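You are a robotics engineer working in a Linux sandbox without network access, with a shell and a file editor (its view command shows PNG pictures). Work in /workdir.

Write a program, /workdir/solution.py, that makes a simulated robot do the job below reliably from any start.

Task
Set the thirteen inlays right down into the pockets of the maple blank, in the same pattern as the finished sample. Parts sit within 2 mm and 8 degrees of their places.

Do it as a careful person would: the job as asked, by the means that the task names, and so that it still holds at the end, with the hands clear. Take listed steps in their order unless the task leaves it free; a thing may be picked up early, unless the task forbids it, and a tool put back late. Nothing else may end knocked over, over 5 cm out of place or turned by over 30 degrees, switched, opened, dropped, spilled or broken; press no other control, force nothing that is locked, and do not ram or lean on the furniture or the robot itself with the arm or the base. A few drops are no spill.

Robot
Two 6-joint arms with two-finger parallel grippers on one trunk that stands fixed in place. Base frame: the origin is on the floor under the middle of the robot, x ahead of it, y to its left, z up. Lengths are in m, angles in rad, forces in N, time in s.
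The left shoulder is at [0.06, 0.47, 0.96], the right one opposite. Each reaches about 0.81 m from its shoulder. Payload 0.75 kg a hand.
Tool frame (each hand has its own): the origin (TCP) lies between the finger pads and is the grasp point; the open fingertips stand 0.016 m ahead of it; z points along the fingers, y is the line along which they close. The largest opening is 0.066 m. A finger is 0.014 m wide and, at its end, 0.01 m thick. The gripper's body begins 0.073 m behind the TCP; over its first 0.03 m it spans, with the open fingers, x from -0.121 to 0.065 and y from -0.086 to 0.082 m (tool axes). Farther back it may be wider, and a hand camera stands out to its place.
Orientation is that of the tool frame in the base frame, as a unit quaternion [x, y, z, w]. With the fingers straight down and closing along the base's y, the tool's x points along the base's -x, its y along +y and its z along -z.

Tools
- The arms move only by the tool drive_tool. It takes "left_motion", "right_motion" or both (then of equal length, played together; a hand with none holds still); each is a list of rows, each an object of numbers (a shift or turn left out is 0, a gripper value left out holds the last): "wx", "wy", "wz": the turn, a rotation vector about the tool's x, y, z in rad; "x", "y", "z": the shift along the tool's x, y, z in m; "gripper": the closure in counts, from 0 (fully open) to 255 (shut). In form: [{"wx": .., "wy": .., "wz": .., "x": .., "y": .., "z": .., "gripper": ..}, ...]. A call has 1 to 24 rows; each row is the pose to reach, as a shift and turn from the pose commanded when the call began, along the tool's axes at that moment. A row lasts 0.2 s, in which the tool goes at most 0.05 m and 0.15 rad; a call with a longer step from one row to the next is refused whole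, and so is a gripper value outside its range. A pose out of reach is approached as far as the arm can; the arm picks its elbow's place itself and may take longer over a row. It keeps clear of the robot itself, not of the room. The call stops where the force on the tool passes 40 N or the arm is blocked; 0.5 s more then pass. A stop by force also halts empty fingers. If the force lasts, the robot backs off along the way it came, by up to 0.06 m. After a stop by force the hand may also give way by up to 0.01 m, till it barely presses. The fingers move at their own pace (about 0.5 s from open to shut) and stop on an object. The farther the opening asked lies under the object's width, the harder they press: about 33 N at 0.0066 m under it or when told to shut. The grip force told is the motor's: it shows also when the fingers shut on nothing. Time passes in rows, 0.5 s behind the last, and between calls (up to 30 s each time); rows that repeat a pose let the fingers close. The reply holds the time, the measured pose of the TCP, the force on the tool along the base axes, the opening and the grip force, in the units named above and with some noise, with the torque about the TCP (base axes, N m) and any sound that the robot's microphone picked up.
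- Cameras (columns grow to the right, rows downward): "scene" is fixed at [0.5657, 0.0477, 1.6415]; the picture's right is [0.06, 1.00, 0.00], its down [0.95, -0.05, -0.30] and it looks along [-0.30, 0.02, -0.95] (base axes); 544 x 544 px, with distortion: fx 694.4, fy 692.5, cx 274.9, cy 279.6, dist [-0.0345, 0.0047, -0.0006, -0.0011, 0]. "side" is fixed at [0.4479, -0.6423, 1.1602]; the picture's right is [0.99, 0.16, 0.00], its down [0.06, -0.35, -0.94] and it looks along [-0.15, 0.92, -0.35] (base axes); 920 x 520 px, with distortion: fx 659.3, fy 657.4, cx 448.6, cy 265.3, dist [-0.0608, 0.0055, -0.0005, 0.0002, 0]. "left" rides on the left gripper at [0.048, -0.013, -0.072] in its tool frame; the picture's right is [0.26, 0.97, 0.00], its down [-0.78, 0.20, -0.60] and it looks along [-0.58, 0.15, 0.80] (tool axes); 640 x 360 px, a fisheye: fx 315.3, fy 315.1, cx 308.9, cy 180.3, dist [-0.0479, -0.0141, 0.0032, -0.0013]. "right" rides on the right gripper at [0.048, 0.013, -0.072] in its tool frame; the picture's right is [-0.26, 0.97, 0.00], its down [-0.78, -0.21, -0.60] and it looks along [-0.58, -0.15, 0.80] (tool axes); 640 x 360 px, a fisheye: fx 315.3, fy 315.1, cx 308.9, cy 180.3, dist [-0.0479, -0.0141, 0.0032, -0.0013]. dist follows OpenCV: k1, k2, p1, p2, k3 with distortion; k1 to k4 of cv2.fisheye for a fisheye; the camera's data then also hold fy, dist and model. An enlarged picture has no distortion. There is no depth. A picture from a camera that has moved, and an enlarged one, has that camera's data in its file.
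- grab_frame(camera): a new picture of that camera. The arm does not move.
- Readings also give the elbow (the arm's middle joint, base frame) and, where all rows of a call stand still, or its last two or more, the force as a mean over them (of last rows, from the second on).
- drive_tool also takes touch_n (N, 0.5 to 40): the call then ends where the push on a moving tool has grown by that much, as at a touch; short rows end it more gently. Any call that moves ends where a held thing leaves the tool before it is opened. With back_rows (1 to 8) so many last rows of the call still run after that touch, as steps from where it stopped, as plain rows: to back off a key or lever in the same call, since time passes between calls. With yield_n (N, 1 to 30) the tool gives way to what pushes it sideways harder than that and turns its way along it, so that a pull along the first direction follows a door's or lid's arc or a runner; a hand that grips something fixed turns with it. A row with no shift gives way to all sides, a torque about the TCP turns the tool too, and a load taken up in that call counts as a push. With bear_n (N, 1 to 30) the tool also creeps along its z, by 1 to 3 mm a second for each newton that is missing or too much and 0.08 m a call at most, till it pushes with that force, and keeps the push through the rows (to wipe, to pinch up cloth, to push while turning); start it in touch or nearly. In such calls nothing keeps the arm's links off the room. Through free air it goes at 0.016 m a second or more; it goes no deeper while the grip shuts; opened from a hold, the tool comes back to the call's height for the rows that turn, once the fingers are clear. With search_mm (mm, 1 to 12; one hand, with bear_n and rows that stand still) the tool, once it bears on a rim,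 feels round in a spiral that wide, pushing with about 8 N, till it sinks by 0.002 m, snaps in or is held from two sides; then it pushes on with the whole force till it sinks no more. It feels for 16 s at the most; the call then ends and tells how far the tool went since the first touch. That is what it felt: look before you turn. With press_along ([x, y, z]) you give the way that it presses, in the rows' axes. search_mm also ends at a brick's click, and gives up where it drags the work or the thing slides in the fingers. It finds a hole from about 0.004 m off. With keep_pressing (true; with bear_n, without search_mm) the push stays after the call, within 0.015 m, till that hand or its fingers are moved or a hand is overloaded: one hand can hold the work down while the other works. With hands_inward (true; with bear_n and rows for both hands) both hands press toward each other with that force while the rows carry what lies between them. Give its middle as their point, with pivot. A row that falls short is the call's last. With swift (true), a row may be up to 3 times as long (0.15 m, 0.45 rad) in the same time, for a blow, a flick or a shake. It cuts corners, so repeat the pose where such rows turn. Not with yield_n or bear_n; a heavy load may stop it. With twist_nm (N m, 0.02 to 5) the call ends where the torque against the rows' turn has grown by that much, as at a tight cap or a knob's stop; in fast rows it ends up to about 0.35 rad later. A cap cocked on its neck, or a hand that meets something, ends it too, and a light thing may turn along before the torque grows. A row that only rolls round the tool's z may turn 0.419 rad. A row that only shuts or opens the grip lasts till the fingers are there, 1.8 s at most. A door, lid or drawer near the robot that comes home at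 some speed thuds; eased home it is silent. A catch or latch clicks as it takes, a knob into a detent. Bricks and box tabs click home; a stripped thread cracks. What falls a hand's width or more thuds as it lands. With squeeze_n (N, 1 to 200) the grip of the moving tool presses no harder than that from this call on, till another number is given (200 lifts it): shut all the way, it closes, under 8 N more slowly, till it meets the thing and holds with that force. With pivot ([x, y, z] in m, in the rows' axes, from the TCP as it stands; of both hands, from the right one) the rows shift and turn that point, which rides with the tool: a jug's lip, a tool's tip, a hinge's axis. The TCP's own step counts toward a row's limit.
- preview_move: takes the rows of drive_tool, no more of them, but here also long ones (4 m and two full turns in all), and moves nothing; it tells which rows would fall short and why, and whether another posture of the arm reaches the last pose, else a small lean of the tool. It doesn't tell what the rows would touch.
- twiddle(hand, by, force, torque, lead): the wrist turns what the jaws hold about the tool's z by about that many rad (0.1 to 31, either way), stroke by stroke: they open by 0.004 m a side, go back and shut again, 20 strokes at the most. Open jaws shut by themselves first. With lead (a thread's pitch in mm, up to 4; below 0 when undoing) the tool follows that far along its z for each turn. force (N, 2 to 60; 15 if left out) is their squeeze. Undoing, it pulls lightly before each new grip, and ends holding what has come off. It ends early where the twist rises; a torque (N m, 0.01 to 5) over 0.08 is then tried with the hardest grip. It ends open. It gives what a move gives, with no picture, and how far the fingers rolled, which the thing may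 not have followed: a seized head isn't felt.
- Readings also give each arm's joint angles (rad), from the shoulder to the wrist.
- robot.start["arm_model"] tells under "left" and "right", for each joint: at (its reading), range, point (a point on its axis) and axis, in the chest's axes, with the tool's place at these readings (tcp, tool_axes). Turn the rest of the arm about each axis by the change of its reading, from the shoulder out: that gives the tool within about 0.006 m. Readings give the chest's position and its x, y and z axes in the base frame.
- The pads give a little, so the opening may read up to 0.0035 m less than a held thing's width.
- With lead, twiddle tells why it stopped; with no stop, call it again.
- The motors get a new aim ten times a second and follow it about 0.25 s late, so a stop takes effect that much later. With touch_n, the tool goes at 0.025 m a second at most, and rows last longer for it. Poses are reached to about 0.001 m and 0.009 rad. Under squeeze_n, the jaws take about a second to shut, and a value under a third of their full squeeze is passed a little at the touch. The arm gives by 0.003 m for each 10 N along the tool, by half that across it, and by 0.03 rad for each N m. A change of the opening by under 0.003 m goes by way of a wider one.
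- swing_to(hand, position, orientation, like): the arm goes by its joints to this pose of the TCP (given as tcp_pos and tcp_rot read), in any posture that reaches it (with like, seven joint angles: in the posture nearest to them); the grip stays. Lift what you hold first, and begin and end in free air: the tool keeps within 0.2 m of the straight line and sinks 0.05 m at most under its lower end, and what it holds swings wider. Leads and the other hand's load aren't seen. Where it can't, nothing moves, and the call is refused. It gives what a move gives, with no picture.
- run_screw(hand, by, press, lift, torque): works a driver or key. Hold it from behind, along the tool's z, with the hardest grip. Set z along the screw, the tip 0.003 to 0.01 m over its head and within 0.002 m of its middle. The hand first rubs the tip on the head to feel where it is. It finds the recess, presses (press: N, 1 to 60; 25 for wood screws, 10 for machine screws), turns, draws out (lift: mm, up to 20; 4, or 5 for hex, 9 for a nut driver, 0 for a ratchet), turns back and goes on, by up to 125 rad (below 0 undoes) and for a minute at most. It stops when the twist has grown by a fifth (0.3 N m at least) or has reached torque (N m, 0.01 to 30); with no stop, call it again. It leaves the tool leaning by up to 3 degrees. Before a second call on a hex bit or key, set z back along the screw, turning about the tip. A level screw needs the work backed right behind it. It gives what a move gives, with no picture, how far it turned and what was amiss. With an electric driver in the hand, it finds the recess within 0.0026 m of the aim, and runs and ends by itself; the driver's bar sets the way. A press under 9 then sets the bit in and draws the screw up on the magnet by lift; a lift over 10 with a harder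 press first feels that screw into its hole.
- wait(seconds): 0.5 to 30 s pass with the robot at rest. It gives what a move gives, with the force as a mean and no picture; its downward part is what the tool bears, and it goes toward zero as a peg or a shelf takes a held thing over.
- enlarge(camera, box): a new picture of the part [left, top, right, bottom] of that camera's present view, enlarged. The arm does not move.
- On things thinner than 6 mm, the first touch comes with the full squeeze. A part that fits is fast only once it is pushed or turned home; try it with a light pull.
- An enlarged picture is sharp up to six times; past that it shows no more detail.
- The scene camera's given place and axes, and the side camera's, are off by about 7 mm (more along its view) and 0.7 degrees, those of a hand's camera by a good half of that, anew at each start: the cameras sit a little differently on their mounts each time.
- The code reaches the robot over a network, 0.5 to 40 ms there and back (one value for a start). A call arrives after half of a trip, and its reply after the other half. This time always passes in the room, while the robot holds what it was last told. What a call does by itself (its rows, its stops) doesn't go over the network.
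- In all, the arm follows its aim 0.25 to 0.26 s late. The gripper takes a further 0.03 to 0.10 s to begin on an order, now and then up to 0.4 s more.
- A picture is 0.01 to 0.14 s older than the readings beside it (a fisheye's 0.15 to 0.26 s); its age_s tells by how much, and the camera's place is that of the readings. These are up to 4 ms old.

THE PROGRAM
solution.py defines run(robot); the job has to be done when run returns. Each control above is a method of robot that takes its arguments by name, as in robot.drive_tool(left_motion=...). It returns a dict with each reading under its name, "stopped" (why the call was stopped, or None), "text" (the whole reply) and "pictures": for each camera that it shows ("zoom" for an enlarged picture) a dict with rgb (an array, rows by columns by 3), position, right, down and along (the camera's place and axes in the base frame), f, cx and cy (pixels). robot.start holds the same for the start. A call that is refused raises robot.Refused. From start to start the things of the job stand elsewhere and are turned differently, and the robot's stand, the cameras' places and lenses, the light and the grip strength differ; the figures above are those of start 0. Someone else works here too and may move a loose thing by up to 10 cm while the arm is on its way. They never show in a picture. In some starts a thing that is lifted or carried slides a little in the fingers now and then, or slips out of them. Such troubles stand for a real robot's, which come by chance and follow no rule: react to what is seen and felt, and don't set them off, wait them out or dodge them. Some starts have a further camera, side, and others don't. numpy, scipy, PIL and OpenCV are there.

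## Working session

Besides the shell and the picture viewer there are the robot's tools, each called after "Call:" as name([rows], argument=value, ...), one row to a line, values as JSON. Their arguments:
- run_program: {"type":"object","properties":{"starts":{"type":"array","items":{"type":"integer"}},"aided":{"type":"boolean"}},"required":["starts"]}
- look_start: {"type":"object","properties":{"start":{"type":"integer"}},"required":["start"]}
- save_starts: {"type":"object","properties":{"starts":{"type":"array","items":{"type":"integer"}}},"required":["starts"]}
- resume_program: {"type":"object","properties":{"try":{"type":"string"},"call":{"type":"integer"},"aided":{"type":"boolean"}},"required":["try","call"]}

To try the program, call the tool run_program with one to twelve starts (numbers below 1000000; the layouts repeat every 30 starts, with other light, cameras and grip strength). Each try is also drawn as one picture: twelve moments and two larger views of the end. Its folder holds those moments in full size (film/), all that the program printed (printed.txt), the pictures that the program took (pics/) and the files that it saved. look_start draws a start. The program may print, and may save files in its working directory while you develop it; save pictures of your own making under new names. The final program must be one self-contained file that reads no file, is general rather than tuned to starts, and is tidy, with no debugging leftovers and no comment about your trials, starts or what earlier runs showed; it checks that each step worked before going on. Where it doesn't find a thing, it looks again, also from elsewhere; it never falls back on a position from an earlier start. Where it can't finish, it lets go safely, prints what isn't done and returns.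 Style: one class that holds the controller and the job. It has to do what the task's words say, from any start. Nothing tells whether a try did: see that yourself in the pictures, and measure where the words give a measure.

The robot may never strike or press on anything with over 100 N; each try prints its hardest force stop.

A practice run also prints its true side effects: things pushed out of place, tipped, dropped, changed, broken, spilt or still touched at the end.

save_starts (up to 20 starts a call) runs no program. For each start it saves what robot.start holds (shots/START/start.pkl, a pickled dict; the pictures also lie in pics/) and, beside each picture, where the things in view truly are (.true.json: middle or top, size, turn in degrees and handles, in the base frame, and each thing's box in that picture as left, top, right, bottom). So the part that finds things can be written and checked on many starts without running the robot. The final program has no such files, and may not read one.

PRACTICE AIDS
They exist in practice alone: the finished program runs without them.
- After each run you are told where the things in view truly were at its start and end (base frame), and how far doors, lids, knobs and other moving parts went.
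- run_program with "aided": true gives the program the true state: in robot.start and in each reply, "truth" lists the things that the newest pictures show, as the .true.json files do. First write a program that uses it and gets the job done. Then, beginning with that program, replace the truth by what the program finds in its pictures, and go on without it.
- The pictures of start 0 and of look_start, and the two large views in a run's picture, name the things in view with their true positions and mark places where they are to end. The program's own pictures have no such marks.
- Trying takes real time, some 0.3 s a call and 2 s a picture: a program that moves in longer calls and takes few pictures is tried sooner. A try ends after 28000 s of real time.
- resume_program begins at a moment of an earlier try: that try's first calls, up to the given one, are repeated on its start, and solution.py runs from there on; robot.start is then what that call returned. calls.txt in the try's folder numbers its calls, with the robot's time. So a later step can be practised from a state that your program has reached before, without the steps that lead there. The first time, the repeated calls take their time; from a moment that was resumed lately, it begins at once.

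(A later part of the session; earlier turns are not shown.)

Call:
run_program(starts=[0,1,12,38,47,95,122,147])

```text
start 0: the program ran to its end; ended at 1008 s after 319 calls; force stops 0; side effects: none; picture: runs/024_start0/film.png
truly, at the start (base frame, m): red arrow inlay middle [0.491, 0.116, 0.753], turned -89.0 degrees; black dot inlay middle [0.428, 0.087, 0.753], turned 86.0 degrees; teal bar inlay middle [0.497, -0.043, 0.752], turned 112.0 degrees; purple diamond inlay middle [0.428, -0.069, 0.753], turned 100.0 degrees; black bar inlay middle [0.373, 0.195, 0.746], turned 6.0 degrees; red dot inlay middle [0.473, 0.061, 0.753], turned 91.0 degrees; teal lozenge inlay middle [0.366, 0.012, 0.746], turned -81.0 degrees; red dot inlay middle [0.473, -0.095, 0.753], turned 82.0 degrees; black bar inlay middle [0.379, -0.107, 0.746], turned 77.0 degrees; purple diamond inlay middle [0.391, 0.119, 0.746], turned -174.0 degrees; teal bar inlay middle [0.473, 0.009, 0.753], turned -10.0 degrees; black dot inlay middle [0.415, -0.027, 0.753], turned 159.0 degrees; red arrow inlay middle [0.505, 0.219, 0.747], turned 112.0 degrees; green cue tip middle [0.412, 0.319, 0.761], turned -90.0 degrees; white ferrule middle [0.46, 0.319, 0.759], turned -90.0 degrees; felt-topped inlay board middle [0.451, 0.035, 0.743], turned -90.0 degrees
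truly, at the end (base frame, m): red arrow inlay middle [0.491, 0.116, 0.753], turned -89.0 degrees; black dot inlay middle [0.428, 0.087, 0.753], turned 86.0 degrees; teal bar inlay middle [0.497, -0.043, 0.752], turned 112.0 degrees; purple diamond inlay middle [0.428, -0.069, 0.753], turned 100.0 degrees; black bar inlay middle [0.373, 0.195, 0.746], turned 6.0 degrees; red dot inlay middle [0.473, 0.061, 0.753], turned 91.0 degrees; teal lozenge inlay middle [0.597, 0.038, 0.746], turned -74.0 degrees; red dot inlay middle [0.473, -0.095, 0.753], turned 82.0 degrees; black bar inlay middle [0.379, -0.107, 0.746], turned 77.0 degrees; purple diamond inlay middle [0.391, 0.119, 0.746], turned -174.0 degrees; teal bar inlay middle [0.473, 0.009, 0.753], turned -10.0 degrees; black dot inlay middle [0.415, -0.027, 0.753], turned 159.0 degrees; red arrow inlay middle [0.505, 0.219, 0.747], turned 112.0 degrees; blue cue tip middle [0.412, 0.373, 0.761], turned -90.0 degrees; black cue tip middle [0.412, 0.427, 0.761], turned -90.0 degrees; green cue tip middle [0.412, 0.319, 0.761], turned -90.0 degrees
M74 the teal lozenge is not where it was seen
M132 the teal lozenge cannot be reached
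M146 the teal lozenge cannot be reached
M164 the teal lozenge cannot be reached
All thirteen inlays are set.
DONE set() slid 0

start 1: the program ran to its end; ended at 954 s after 335 calls; force stops 0; side effects: none; picture: runs/024_start1/film.png
truly, at the start (base frame, m): red arrow inlay middle [0.473, 0.113, 0.753], turned -101.0 degrees; black dot inlay middle [0.428, 0.087, 0.753], turned 86.0 degrees; teal bar inlay middle [0.477, -0.066, 0.753], turned -95.0 degrees; purple diamond inlay middle [0.428, -0.069, 0.753], turned 100.0 degrees; black bar inlay middle [0.381, 0.236, 0.746], turned 95.0 degrees; red dot inlay middle [0.473, 0.061, 0.753], turned 91.0 degrees; teal lozenge inlay middle [0.381, 0.008, 0.746], turned 118.0 degrees; red dot inlay middle [0.49, -0.14, 0.753], turned -156.0 degrees; black bar inlay middle [0.392, -0.106, 0.746], turned 171.0 degrees; purple diamond inlay middle [0.428, 0.139, 0.753], turned 96.0 degrees; teal bar inlay middle [0.473, 0.009, 0.753], turned -10.0 degrees; black dot inlay middle [0.428, -0.017, 0.753], turned 87.0 degrees; red arrow inlay middle [0.467, 0.206, 0.753], turned -162.0 degrees; green cue tip middle [0.412, 0.319, 0.761], turned -90.0 degrees; orange tip clamp middle [0.51, 0.319, 0.773], turned -90.0 degrees; white ferrule middle [0.46, 0.319, 0.759], turned -90.0 degrees
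truly, at the end (base frame, m): red arrow inlay middle [0.473, 0.113, 0.753], turned -101.0 degrees; black dot inlay middle [0.428, 0.087, 0.753], turned 86.0 degrees; teal bar inlay middle [0.477, -0.066, 0.753], turned -95.0 degrees; purple diamond inlay middle [0.428, -0.069, 0.753], turned 100.0 degrees; black bar inlay middle [0.598, 0.08, 0.746], turned 90.0 degrees; red dot inlay middle [0.473, 0.061, 0.753], turned 91.0 degrees; teal lozenge inlay middle [0.381, 0.008, 0.746], turned 118.0 degrees; red dot inlay middle [0.49, -0.14, 0.753], turned -156.0 degrees; black bar inlay middle [0.392, -0.106, 0.746], turned 171.0 degrees; purple diamond inlay middle [0.428, 0.139, 0.753], turned 96.0 degrees; teal bar inlay middle [0.473, 0.009, 0.753], turned -10.0 degrees; black dot inlay middle [0.428, -0.017, 0.753], turned 87.0 degrees; red arrow inlay middle [0.467, 0.206, 0.753], turned -162.0 degrees; black cue tip middle [0.412, 0.427, 0.761], turned -90.0 degrees; blue cue tip middle [0.412, 0.373, 0.761], turned -90.0 degrees; brown cue tip middle [0.412, 0.481, 0.761], turned -90.0 degrees
M77 the black bar is not where it was seen
M126 the black bar is not where it was seen
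M175 the black bar is not where it was seen
M224 the black bar cannot be reached
M241 the black bar is not where it was seen
M258 the black bar is not where it was seen
All thirteen inlays are set.
DONE set() slid 0

start 12: the program ran to its end; ended at 476 s after 200 calls; force stops 0; side effects: none; picture: runs/024_start12/film.png
truly, at the start (base frame, m): red arrow inlay middle [0.473, 0.113, 0.753], turned -101.0 degrees; black dot inlay middle [0.443, 0.089, 0.753], turned 148.0 degrees; teal bar inlay middle [0.473, -0.043, 0.753], turned 3.0 degrees; purple diamond inlay middle [0.428, -0.069, 0.753], turned 100.0 degrees; black bar inlay middle [0.438, 0.2, 0.753], turned 122.0 degrees; red dot inlay middle [0.473, 0.061, 0.753], turned 91.0 degrees; teal lozenge inlay middle [0.378, 0.068, 0.746], turned 148.0 degrees; red dot inlay middle [0.387, -0.03, 0.746], turned 106.0 degrees; black bar inlay middle [0.36, -0.143, 0.746], turned -141.0 degrees; purple diamond inlay middle [0.428, 0.139, 0.753], turned 96.0 degrees; teal bar inlay middle [0.473, 0.009, 0.753], turned -10.0 degrees; black dot inlay middle [0.42, -0.01, 0.753], turned -96.0 degrees; red arrow inlay middle [0.488, 0.236, 0.746], turned 29.0 degrees; green cue tip middle [0.412, 0.319, 0.761], turned -90.0 degrees; white ferrule middle [0.46, 0.319, 0.759], turned -90.0 degrees; orange tip clamp middle [0.51, 0.319, 0.773], turned -90.0 degrees
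truly, at the end (base frame, m): red arrow inlay middle [0.473, 0.113, 0.753], turned -101.0 degrees; black dot inlay middle [0.539, -0.084, 0.789], turned 179.0 degrees; teal bar inlay middle [0.473, -0.043, 0.753], turned 3.0 degrees; purple diamond inlay middle [0.428, -0.069, 0.753], turned 100.0 degrees; black bar inlay middle [0.438, 0.2, 0.753], turned 122.0 degrees; red dot inlay middle [0.473, 0.061, 0.753], turned 91.0 degrees; teal lozenge inlay middle [0.378, 0.068, 0.746], turned 148.0 degrees; red dot inlay middle [0.387, -0.03, 0.746], turned 106.0 degrees; black bar inlay middle [0.36, -0.143, 0.746], turned -141.0 degrees; purple diamond inlay middle [0.428, 0.139, 0.753], turned 96.0 degrees; teal bar inlay middle [0.473, 0.009, 0.753], turned -10.0 degrees; black dot inlay middle [0.42, -0.01, 0.753], turned -96.0 degrees; red arrow inlay middle [0.488, 0.236, 0.746], turned 29.0 degrees; blue cue tip middle [0.412, 0.373, 0.761], turned -90.0 degrees; black cue tip middle [0.412, 0.427, 0.761], turned -90.0 degrees; green cue tip middle [0.412, 0.319, 0.761], turned -90.0 degrees
M78 the black dot is not where it was seen
M153 the black dot sits badly in the fingers
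All thirteen inlays are set.
DONE {1} slid -12

start 38: the program ran to its end; ended at 1182 s after 366 calls; force stops 0; side effects: none; picture: runs/024_start38/film.png
truly, at the start (base frame, m): red arrow inlay middle [0.545, 0.031, 0.753], turned 10.0 degrees; black dot inlay middle [0.491, -0.04, 0.753], turned 87.0 degrees; teal bar inlay middle [0.539, -0.169, 0.753], turned 4.0 degrees; purple diamond inlay middle [0.489, -0.18, 0.753], turned 23.0 degrees; black bar inlay middle [0.416, 0.034, 0.746], turned 38.0 degrees; red dot inlay middle [0.536, -0.065, 0.753], turned 92.0 degrees; teal lozenge inlay middle [0.431, -0.032, 0.746], turned -82.0 degrees; red dot inlay middle [0.54, -0.221, 0.753], turned 83.0 degrees; black bar inlay middle [0.438, -0.241, 0.746], turned -76.0 degrees; purple diamond inlay middle [0.476, 0.13, 0.746], turned 100.0 degrees; teal bar inlay middle [0.538, -0.117, 0.753], turned -9.0 degrees; black dot inlay middle [0.493, -0.144, 0.753], turned 88.0 degrees; red arrow inlay middle [0.529, 0.105, 0.747], turned 139.0 degrees; green cue tip middle [0.462, 0.219, 0.761], turned -90.0 degrees; blue cue tip middle [0.462, 0.273, 0.761], turned -90.0 degrees; white ferrule middle [0.51, 0.219, 0.759], turned -90.0 degrees
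truly, at the end (base frame, m): red arrow inlay middle [0.545, 0.031, 0.753], turned 10.0 degrees; black dot inlay middle [0.491, -0.04, 0.753], turned 87.0 degrees; teal bar inlay middle [0.539, -0.169, 0.753], turned 4.0 degrees; purple diamond inlay middle [0.489, -0.18, 0.753], turned 23.0 degrees; black bar inlay middle [0.416, 0.034, 0.746], turned 38.0 degrees; red dot inlay middle [0.654, -0.036, 0.746], turned -45.0 degrees; teal lozenge inlay middle [0.431, -0.032, 0.746], turned -82.0 degrees; red dot inlay middle [0.54, -0.221, 0.753], turned 83.0 degrees; black bar inlay middle [0.438, -0.241, 0.746], turned -76.0 degrees; purple diamond inlay middle [0.476, 0.13, 0.746], turned 100.0 degrees; teal bar inlay middle [0.538, -0.117, 0.753], turned -9.0 degrees; black dot inlay middle [0.493, -0.144, 0.753], turned 88.0 degrees; red arrow inlay middle [0.529, 0.105, 0.747], turned 139.0 degrees; brown cue tip middle [0.462, 0.381, 0.761], turned -90.0 degrees; black cue tip middle [0.462, 0.327, 0.761], turned -90.0 degrees; blue cue tip middle [0.462, 0.273, 0.761], turned -90.0 degrees
M71 the red dot cannot be reached
M108 the red dot is not where it was seen
M120 the red dot cannot be reached
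M162 the red dot is not where it was seen
M174 the red dot cannot be reached
M209 the red dot is not where it was seen
M221 the red dot cannot be reached
M233 the red dot cannot be reached
M310 the red dot is not under the hand
M324 the red dot is not where it was seen
All thirteen inlays are set.
DONE set() slid 0

start 47: the program ran to its end; ended at 1128 s after 351 calls; force stops 0; side effects: none; picture: runs/024_start47/film.png
truly, at the start (base frame, m): red arrow inlay middle [0.423, 0.013, 0.753], turned -101.0 degrees; black dot inlay middle [0.378, -0.013, 0.753], turned 86.0 degrees; teal bar inlay middle [0.424, -0.163, 0.753], turned -120.0 degrees; purple diamond inlay middle [0.319, -0.08, 0.746], turned -4.0 degrees; black bar inlay middle [0.316, 0.091, 0.746], turned 133.0 degrees; red dot inlay middle [0.423, -0.039, 0.753], turned 91.0 degrees; teal lozenge inlay middle [0.333, -0.034, 0.746], turned 126.0 degrees; red dot inlay middle [0.456, -0.226, 0.746], turned 92.0 degrees; black bar inlay middle [0.33, -0.221, 0.746], turned 122.0 degrees; purple diamond inlay middle [0.326, 0.016, 0.746], turned 82.0 degrees; teal bar inlay middle [0.423, -0.091, 0.753], turned -10.0 degrees; black dot inlay middle [0.378, -0.117, 0.753], turned 87.0 degrees; red arrow inlay middle [0.404, 0.097, 0.753], turned -89.0 degrees; green cue tip middle [0.362, 0.219, 0.761], turned -90.0 degrees; white ferrule middle [0.41, 0.219, 0.759], turned -90.0 degrees; orange tip clamp middle [0.46, 0.219, 0.773], turned -90.0 degrees
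truly, at the end (base frame, m): red arrow inlay middle [0.423, 0.013, 0.753], turned -101.0 degrees; black dot inlay middle [0.378, -0.013, 0.753], turned 86.0 degrees; teal bar inlay middle [0.424, -0.163, 0.753], turned -120.0 degrees; purple diamond inlay middle [0.319, -0.08, 0.746], turned -4.0 degrees; black bar inlay middle [0.316, 0.091, 0.746], turned 133.0 degrees; red dot inlay middle [0.423, -0.039, 0.753], turned 91.0 degrees; teal lozenge inlay middle [0.333, -0.034, 0.746], turned 126.0 degrees; red dot inlay middle [0.456, -0.226, 0.746], turned 92.0 degrees; black bar inlay middle [0.33, -0.221, 0.746], turned 122.0 degrees; purple diamond inlay middle [0.553, 0.004, 0.746], turned 108.0 degrees; teal bar inlay middle [0.423, -0.091, 0.753], turned -10.0 degrees; black dot inlay middle [0.378, -0.117, 0.753], turned 87.0 degrees; red arrow inlay middle [0.404, 0.097, 0.753], turned -89.0 degrees; brown cue tip middle [0.362, 0.381, 0.761], turned -90.0 degrees; black cue tip middle [0.362, 0.327, 0.761], turned -90.0 degrees; white ferrule middle [0.41, 0.381, 0.759], turned -90.0 degrees
M85 the purple diamond cannot be reached
M125 the purple diamond cannot be reached
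M166 the purple diamond cannot be reached
M178 the purple diamond cannot be reached
M215 the purple diamond cannot be reached
M227 the purple diamond cannot be reached
All thirteen inlays are set.
DONE set() slid 0

start 95: the program ran to its end; ended at 1039 s after 355 calls; force stops 0; side effects: none; picture: runs/024_start95/film.png
truly, at the start (base frame, m): red arrow inlay middle [0.473, 0.013, 0.753], turned -101.0 degrees; black dot inlay middle [0.432, 0.011, 0.753], turned 42.0 degrees; teal bar inlay middle [0.499, -0.138, 0.751], turned 64.0 degrees; purple diamond inlay middle [0.428, -0.169, 0.753], turned 100.0 degrees; black bar inlay middle [0.422, 0.102, 0.753], turned 48.0 degrees; red dot inlay middle [0.61, -0.15, 0.746], turned 16.0 degrees; teal lozenge inlay middle [0.403, -0.079, 0.751], turned 33.0 degrees; red dot inlay middle [0.473, -0.195, 0.753], turned 82.0 degrees; black bar inlay middle [0.446, -0.253, 0.751], turned 159.0 degrees; purple diamond inlay middle [0.385, 0.014, 0.746], turned -68.0 degrees; teal bar inlay middle [0.473, -0.091, 0.753], turned -10.0 degrees; black dot inlay middle [0.428, -0.117, 0.753], turned 87.0 degrees; red arrow inlay middle [0.484, 0.121, 0.752], turned -68.0 degrees; green cue tip middle [0.412, 0.219, 0.761], turned -90.0 degrees; felt-topped inlay board middle [0.451, -0.065, 0.743], turned -90.0 degrees; blue cue tip middle [0.412, 0.273, 0.761], turned -90.0 degrees
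truly, at the end (base frame, m): red arrow inlay middle [0.473, 0.013, 0.753], turned -101.0 degrees; black dot inlay middle [0.432, 0.011, 0.753], turned 42.0 degrees; teal bar inlay middle [0.499, -0.138, 0.751], turned 64.0 degrees; purple diamond inlay middle [0.428, -0.169, 0.753], turned 100.0 degrees; black bar inlay middle [0.422, 0.102, 0.753], turned 48.0 degrees; red dot inlay middle [0.61, -0.15, 0.746], turned 16.0 degrees; teal lozenge inlay middle [0.403, -0.079, 0.751], turned 33.0 degrees; red dot inlay middle [0.473, -0.195, 0.753], turned 82.0 degrees; black bar inlay middle [0.596, -0.038, 0.744], turned -12.0 degrees; purple diamond inlay middle [0.385, 0.014, 0.746], turned -68.0 degrees; teal bar inlay middle [0.473, -0.091, 0.753], turned -10.0 degrees; black dot inlay middle [0.428, -0.117, 0.753], turned 87.0 degrees; red arrow inlay middle [0.484, 0.121, 0.752], turned -68.0 degrees; brown cue tip middle [0.412, 0.381, 0.761], turned -90.0 degrees; black cue tip middle [0.412, 0.327, 0.761], turned -90.0 degrees; blue cue tip middle [0.412, 0.273, 0.761], turned -90.0 degrees
M88 the black bar cannot be reached
M131 the black bar cannot be reached
M175 the black bar cannot be reached
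M190 the black bar cannot be reached
M233 the black bar cannot be reached
M248 the black bar cannot be reached
All thirteen inlays are set.
DONE set() slid 0

start 122: the program ran to its end; ended at 266 s after 118 calls; force stops 0; side effects: none; picture: runs/024_start122/film.png
truly, at the start (base frame, m): red arrow inlay middle [0.499, 0.054, 0.751], turned -6.0 degrees; black dot inlay middle [0.428, 0.037, 0.753], turned 86.0 degrees; teal bar inlay middle [0.473, -0.093, 0.753], turned 3.0 degrees; purple diamond inlay middle [0.428, -0.119, 0.753], turned 100.0 degrees; black bar inlay middle [0.367, 0.131, 0.746], turned 153.0 degrees; red dot inlay middle [0.502, 0.087, 0.746], turned -2.0 degrees; teal lozenge inlay middle [0.405, -0.021, 0.752], turned -53.0 degrees; red dot inlay middle [0.503, -0.164, 0.746], turned -26.0 degrees; black bar inlay middle [0.377, -0.095, 0.746], turned -162.0 degrees; purple diamond inlay middle [0.363, 0.085, 0.746], turned 60.0 degrees; teal bar inlay middle [0.473, -0.041, 0.753], turned -10.0 degrees; black dot inlay middle [0.428, -0.067, 0.753], turned 87.0 degrees; red arrow inlay middle [0.473, 0.152, 0.753], turned -30.0 degrees; felt-topped inlay board middle [0.451, -0.015, 0.743], turned -90.0 degrees; pocketed maple blank middle [0.553, -0.015, 0.764], turned -90.0 degrees; green cue tip middle [0.412, 0.269, 0.761], turned -90.0 degrees
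truly, at the end (base frame, m): red arrow inlay middle [0.499, 0.054, 0.751], turned -6.0 degrees; black dot inlay middle [0.428, 0.037, 0.753], turned 86.0 degrees; teal bar inlay middle [0.473, -0.093, 0.753], turned 3.0 degrees; purple diamond inlay middle [0.428, -0.119, 0.753], turned 100.0 degrees; black bar inlay middle [0.367, 0.131, 0.746], turned 153.0 degrees; red dot inlay middle [0.502, 0.087, 0.746], turned -2.0 degrees; teal lozenge inlay middle [0.405, -0.021, 0.752], turned -53.0 degrees; red dot inlay middle [0.503, -0.164, 0.746], turned -26.0 degrees; black bar inlay middle [0.377, -0.095, 0.746], turned -162.0 degrees; purple diamond inlay middle [0.363, 0.085, 0.746], turned 60.0 degrees; teal bar inlay middle [0.473, -0.041, 0.753], turned -10.0 degrees; black dot inlay middle [0.428, -0.067, 0.753], turned 87.0 degrees; red arrow inlay middle [0.553, -0.155, 0.789], turned -90.0 degrees; black cue tip middle [0.412, 0.377, 0.761], turned -90.0 degrees; brown cue tip middle [0.412, 0.431, 0.761], turned -90.0 degrees; blue cue tip middle [0.412, 0.323, 0.761], turned -90.0 degrees
All thirteen inlays are set.
DONE {0} slid 0

start 147: the program ran to its end; ended at 518 s after 200 calls; force stops 0; side effects: none; picture: runs/024_start147/film.png
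truly, at the start (base frame, m): red arrow inlay middle [0.483, -0.035, 0.753], turned -100.0 degrees; black dot inlay middle [0.438, -0.061, 0.753], turned 87.0 degrees; teal bar inlay middle [0.48, -0.224, 0.753], turned -36.0 degrees; purple diamond inlay middle [0.38, -0.245, 0.746], turned 152.0 degrees; black bar inlay middle [0.392, 0.034, 0.746], turned 31.0 degrees; red dot inlay middle [0.484, -0.087, 0.753], turned 92.0 degrees; teal lozenge inlay middle [0.381, -0.091, 0.746], turned 30.0 degrees; red dot inlay middle [0.493, -0.271, 0.753], turned -92.0 degrees; black bar inlay middle [0.464, -0.32, 0.746], turned -69.0 degrees; purple diamond inlay middle [0.389, -0.024, 0.746], turned 133.0 degrees; teal bar inlay middle [0.485, -0.157, 0.753], turned -140.0 degrees; black dot inlay middle [0.411, -0.182, 0.746], turned -89.0 degrees; red arrow inlay middle [0.477, 0.083, 0.747], turned 179.0 degrees; green cue tip middle [0.412, 0.169, 0.761], turned -90.0 degrees; white ferrule middle [0.46, 0.169, 0.759], turned -90.0 degrees; blue cue tip middle [0.412, 0.223, 0.761], turned -90.0 degrees
truly, at the end (base frame, m): red arrow inlay middle [0.483, -0.035, 0.753], turned -100.0 degrees; black dot inlay middle [0.438, -0.061, 0.753], turned 87.0 degrees; teal bar inlay middle [0.48, -0.224, 0.753], turned -36.0 degrees; purple diamond inlay middle [0.532, -0.05, 0.789], turned 91.0 degrees; black bar inlay middle [0.392, 0.034, 0.746], turned 31.0 degrees; red dot inlay middle [0.484, -0.087, 0.753], turned 92.0 degrees; teal lozenge inlay middle [0.381, -0.091, 0.746], turned 30.0 degrees; red dot inlay middle [0.493, -0.271, 0.753], turned -92.0 degrees; black bar inlay middle [0.464, -0.32, 0.746], turned -69.0 degrees; purple diamond inlay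 middle [0.389, -0.024, 0.746], turned 133.0 degrees; teal bar inlay middle [0.485, -0.157, 0.753], turned -140.0 degrees; black dot inlay middle [0.411, -0.182, 0.746], turned -89.0 degrees; red arrow inlay middle [0.477, 0.083, 0.747], turned 179.0 degrees; brown cue tip middle [0.412, 0.331, 0.761], turned -90.0 degrees; black cue tip middle [0.412, 0.277, 0.761], turned -90.0 degrees; brass thumb nut middle [0.433, 0.495, 0.747], turned -90.0 degrees
M73 the purple diamond cannot be reached
M155 the right arm stopped: stopped in row 1 (right hand): the held thing left the tool; the commanded pose is now the measured one
All thirteen inlays are set.
DONE {9} slid -14
```

```bash
cd /workdir && ls && wc -l src/*.py && cat mk.sh lg.sh && cat exp/behind.py exp/devhead.py exp/none.py
```

```text
bcand.py
bench.py
blist.py
bview.py
cal1.pkl
cands.log
cands.pkl
cands.py
cands2.pkl
col.pkl
dev.py
drops.py
dry.py
dry2.py
dry3.py
ds.pkl
ds.py
ed.py
exp
hard.py
ins.py
judge.pkl
kin.py
layouts.pkl
lg.sh
lint.py
mc.py
mc2.py
mk.sh
mont.py
picks.py
pics
runs
shots
solution.py
src
src_023
src_old
src_old2
src_old3
start0
t1.py
t10.py
t11.py
t12.py
t13.py
t14.py
t15.py
t16.py
t17.py
t18.py
t19.py
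t2.py
t20.py
t21.py
t22.py
t23.py
t24.py
t25.py
t26.py
t27.py
t28.py
t29.py
t3.py
t30.py
t31.py
t32.py
t33.py
t34.py
t35.py
t36.py
t37.py
t38.py
t39.py
t4.py
t40.py
t5.py
t6.py
t7.py
t8.py
t9.py
tune.py
tune2.py
tune3.py
tune4.py
tune5.py
v.py
   195 src/a_geom.py
    42 src/b_things.py
   415 src/c_vision.py
   111 src/d_arm.py
   183 src/e_plan.py
  1106 src/m_job.py
  2052 total
#!/bin/bash
cd /workdir; (for f in src/*.py; do cat $f; echo; echo; done; [ -n "$1" ] && cat exp/devhead.py "$@") > solution.py
#!/bin/bash
# lg.sh RUN START FROM TO : compact log between calls
awk -v a=${3:-0} -v b=${4:-99999} '$1+0>=a && $1+0<=b' /workdir/runs/$(printf %03d $1)_start$2/log.txt | sed -e 's/ drive_tool stopped in row . (.* hand): it sank.*measured one/ SANK/' -e "s/'the [a-z]* tool went since the first touch: //" -e 's/ q \[.*//' -e 's/  */ /g' | cut -c1-200
# experiment: fill two pockets, let an inlay fall behind the blank, then go on
_slide=J.slide_blank
def slide_blank(s,near,across):
    b=s.blank; say('SLIDE',mm([across]),'from',twist(b)[[0,1,5]])
    _slide(s,near,across); say('SLID',mm([s.slid]),show(gap(b,s.blank)))
J.slide_blank=slide_blank
_prep=J.prepare
def prepare(s):
    _prep(s)
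    rng=np.random.default_rng(int(abs(s.robot.start['left_tcp_pos'][0])*1e5))
    k=int(rng.choice([1,2,3,4,5,7,8,9,11,6,0])); s.failures[:]=99; s.failures[k]=0; s.earlier=[[] for _ in POCKETS]
    kind=s.kind(k); inl=[x for x in s.loose if kind_of(x)==kind]; plans=[s.plan(x,k) for x in inl]; i=int(np.argmin([p.cost for p in plans]))
    for x in inl:
        if x is not inl[i]: s.setbacks+=[x]*9
    plan=s.take(inl[i],k,plans[i]); arm=plan.arm
    want=shift(rng.uniform(.036,.05),0,0.012)@s.seat(k)
    hands=np.array([leaning(want[:3,3],h,l) for h,l in zip(HEADINGS,LEANS)]); c=s.rate(s.room(),arm,hands,np.full(len(hands),arm.held.width),.01)+np.array([np.linalg.norm(gap(plan.hand,h)[3:]) for h in hands])
    s.travel(arm,hands[c.argmin()]); say('DROPPING',kind,k,mm(s.hand(arm)[:3,3]),c.min()); s.let_go(arm); s.troubled=True
J.prepare=prepare
_adv=J.advance
def advance(s): return G.calls<330 and _adv(s)
J.advance=advance
_leave=J.leave
def leave(s): s.colours=['']*13; d=set(s.done); s.done=set(range(13)); _leave(s); print('DONE',d,'slid %.0f'%(s.slid*1e3))
J.leave=leave
# ======================================================================= development hooks
import pickle, time, functools, traceback, os
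np.set_printoptions(precision=4,suppress=True,linewidth=200)
def show(six): return '[%s |%s]'%(' '.join('%.1f'%x for x in six[:3]*1000),' '.join('%.1f'%x for x in six[3:]/DEG))
def mm(v): return '(%s)'%' '.join('%.1f'%x for x in np.asarray(v)*1000)
CALLS=open('calls.pkl','wb'); LOG=open('log.txt','w'); G=Record(n=0,clock=0,calls=0,job=None,pic=None,reply=None)
def say(*a): print('%4d %5.0f'%(G.calls,G.clock),*a,file=LOG,flush=True)
def overlay(p,f,good=(0,255,0)):
    if not hasattr(p,'im') or not hasattr(f,'edges'): return
    for q,h in zip(project(p,carry(f.at,f.edges.points)),f.hits):
        if np.abs(q).max()<5000: cv2.circle(p.im,tuple(np.round(q*16).astype(int)),12,good if h>0.4 else (255,0,255),-1,cv2.LINE_AA,4)
    cv2.imwrite('v%03d.jpg'%p.n,p.im)
def keep(p,**more):
    G.n+=1; p.n=G.n; G.pic=p; j=G.job
    pickle.dump(dict(rgb=cv2.imencode('.png',p.rgb)[1],f=p.f,centre=p.centre,at=p.at,blank=j.blank,board=j.board,bench=j.bench,sample=j.sample,done=set(j.done),call=G.calls,**more),open('k%03d.pkl'%p.n,'wb'))
    p.im=np.clip(255*(p.rgb[:,:,::-1]/255.)**0.7,0,255).astype(np.uint8); cv2.imwrite('v%03d.jpg'%p.n,p.im)
def tilt_of(T): return np.degrees(np.arccos(min(1,abs(T[2,2]))))
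def told(x): return '%s %s %s t%.0f y%.0f s%.2f'%(x.colour,x.shape,mm(x.pose[:3,3]),tilt_of(x.pose),np.degrees(np.arctan2(x.pose[1,0],x.pose[0,0])),x.support)
class Spy:
    def __init__(s,robot): s.r=robot; s.start=robot.start; s.Refused=robot.Refused
    def __getattr__(s,name):
        def call(**k):
            r=getattr(s.r,name)(**k); G.calls+=1; G.clock=r.get('clock',G.clock); G.reply=r
            for side,arm in G.job.arms.items() if G.job else ():
                if side+'_joint angles' in r and (side+'_motion' in k or k.get('camera')==side or k.get('hand')==side):
                    import sys; fr=sys._getframe(1); names=[]
                    while fr and len(names)<4:
                        if fr.f_code.co_name not in ('new','send','follow','<genexpr>'): names.append(fr.f_code.co_name)
                        fr=fr.f_back
                    q=np.array(r[side+'_joint angles'])[[0,1,3,4,5,6]]*JOINT_SIGNS[side]
                    pickle.dump(dict(n=G.calls,t=G.clock,name=name,who=names,side=side,q=q,F=r[side+'_ft_force'],T=r[side+'_ft_torque'],o=r[side+'_opening'],rows=k.get(side+'_motion'),cmd0=arm.command,hand=moved(hand_at(side,q+G.job.state[arm.zeros]),G.job.state[arm.flex]),stopped=r.get('stopped')),CALLS); CALLS.flush()
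            if r.get('stopped') or 'search_mm' in k:
                say('  !',name,r.get('stopped'),[l for l in r['text'].split('\n') if not l.startswith(('left','right','chest','clock','stopped'))])
            elif name=='drive_tool':
                x=[l for l in r['text'].split('\n') if l.strip() and not l.startswith(('left','right','chest','clock','stopped'))]
                if x: say('  ~',x)
            return r
        return call
def after(owner,name):
    def deco(hook):
        old=owner[name] if isinstance(owner,dict) else getattr(owner,name)
        def new(*a,**k):
            out=old(*a,**k); hook(out,*a,**k); return out
        owner.__setitem__(name,new) if isinstance(owner,dict) else setattr(owner,name,new)
    return deco
J=InlaySetter
@after(J,'look')
def _(p,s,arm,target,width): keep(p,arm={k:v for k,v in vars(arm).items() if k!='lens'})
@after(J,'overview')
def _(p,s): keep(p,arm={}); say('overview pic',p.n,'cast',p.cast)
@after(globals(),'fit_pose')
def _(f,p,*a,**k): G.fit=f; G.fits=getattr(G,'fits',[])[-4:]+[f]
@after(globals(),'refit_inlay')
def _(f,p,inlay,guess,*a,**k): f.guess=guess; G.refits=getattr(G,'refits',[])[-20:]+[f]
@after(J,'find_own_fingertips')
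def _(ok,s,arm): overlay(G.pic,G.fit); say('fingertips',arm.side,ok,'%.2f'%G.fit.support,show(gap(CAMERA_MOUNTS[arm.side],arm.mount)))
@after(J,'learn')
def _(o,s,arm,spot,surprise,information): G.surprise=surprise
@after(J,'fit_blank')
def _(ok,s,arm,p,pocket,*a,**k): G.fit=G.fit if len(G.fits)<5 else max(G.fits,key=lambda f:f.evidence); overlay(p,G.fit,(255,255,0)); say('   blank pic',p.n,pocket,ok,'s%.2f n%d'%(G.fit.support,G.fit.count),show(G.surprise) if ok else '')
_fb=J.fit_blank
def fit_blank(*a,**k): G.fits=[]; return _fb(*a,**k)
J.fit_blank=fit_blank
@after(J,'calibrate')
def _(o,s,arm): say('calibrated',arm.side,'cast',s.casts[arm.side],s.state[arm.zeros]/DEG,'blank',s.state[24:])
@after(J,'read_sample')
def _(o,s,p): say('sample',p.n,''.join((c or '?')[0] for c in s.colours),None if s.sample is None else twist(s.sample)[[0,1,5]])
@after(J,'note_inlays')
def _(found,s,p,*a):
    for f in found: overlay(p,f); say('   found pic',p.n,told(f))
@after(J,'plan')
def _(p,s,inlay,pocket):
    say('plan',pocket,told(inlay),'cost %.1f'%p.cost,*((p.arm.side,'w%.0f'%(p.width*1e3),'slant %.0f>%.0f'%(slant(p.hand)/DEG,slant(p.end@p.grasp)/DEG),'roll %.0f'%np.degrees(np.arcsin(p.hand[2,1])),'seat' if p.goal.pocket is not None else 'rest %s t%.0f'%(mm(p.end[:3,3]),tilt_of(p.end))) if np.isfinite(p.cost) else ()))
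_track=J.track
def track(s,arm,inlay,reach):
    G.refits=[]
    try: _track(s,arm,inlay,reach)
    finally: f=max(G.refits,key=lambda f:f.merit); overlay(G.pic,f); say('   track pic',G.pic.n,'s%.2f c%.2f n%d'%(f.support,f.coloured,f.count),show(gap(f.guess,f.pose)),'z %.1f'%(f.pose[2,3]*1e3))
J.track=track
@after(J,'set_fingers')
def _(o,s,arm,opening,**k): say('   fingers %.1f -> %.1f'%(opening*1e3,arm.opening*1e3),'hand',mm(s.hand(arm)[:3,3]))
_held=J.refit_held
def refit_held(s,arm,p):
    before=arm.held.at; G.refits=[]; ok=_held(s,arm,p); H=s.hand(arm)@arm.held.at
    f=min(G.refits,key=lambda f:np.abs(f.pose-H).max()); overlay(p,f)
    say('   held pic',p.n,ok,'s%.2f c%.2f n%d'%(f.support,f.coloured,f.count),'first' if f is G.refits[0] else 'SLID(%.2f)'%G.refits[0].support,show(gap(before,arm.held.at)),'o%.1f'%(arm.opening*1e3)); return ok
J.refit_held=refit_held
@after(J,'sight_pocket')
def _(off,s,arm,pocket,reach,clear=True): say('  off' if clear else '  RESULT',mm(off if clear else G.R@off),'tilt %.1f'%tilt_of(s.hand(arm)@arm.held.at),'q',arm.joints.round(2))
@after(J,'judge')
def _(ok,s,p,pocket): f=G.refits[-1]; overlay(p,f); say('  '+('HOME' if ok.home else 'PROUD' if ok.proud else 'OUT'),pocket,'pic',p.n,'s%.2f c%.2f n%d'%(f.support,f.coloured,f.count),show(gap(f.guess,f.pose)))
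@after(J,'press_home')
def _(o,s,pocket,at): say('  PRESSED',pocket,mm(foot(at)-foot(s.seat(pocket))))
@after(J,'enter')
def _(o,s,arm,way,hook,aim):
    seat=s.seat(way.goal.pocket); out=outward(arm.side,seat); o=out@seat[:3,:3]; G.R=np.array([out,np.cross(UP,out),UP])
    say('  ENTER',arm.held.shape,way.goal.pocket,arm.side,'sl%.0f'%(slant(s.hand(arm))/DEG),'tilt%.0f'%(np.linalg.norm(hook.tilt)/DEG),'wend%.0f'%(np.linalg.norm(way.goal.tilt)/DEG),'down%.0f pull%.0f'%tuple(np.degrees(np.arccos(-unit(v)@o)) for v in (hook.down,hook.pull)),'aim',mm(G.R@aim),'F',(G.R@G.reply[arm.side+'_ft_force']).round(0))
@after(J,'press')
def _(o,s,arm,hand,depths,sway=0,drag=0): say('  PRESS sway%.1f'%(sway*1e3))
@after(J,'order_pockets')
def _(o,s): say('order',s.earlier)
@after(J,'assume_blank')
def _(o,s,at): say('assume blank',twist(at)[[0,1,5]])
@after(J,'survey')
def _(o,s,p): say('survey',len(s.loose),'lacking',s.lacking())
@after(J,'search')
def _(o,s): say('SEARCHED',s.searches,len(s.loose),'lacking',s.lacking())
def note(s,trouble): say('MISHAP',trouble); print('M%d'%G.calls,trouble)
J.note=note
def run(robot):
    G.job=J(Spy(robot)); t0=time.process_time()
    try: G.job.run()
    except Exception: say(traceback.format_exc()); raise
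    say('END cpu %.0f'%(time.process_time()-t0))
```

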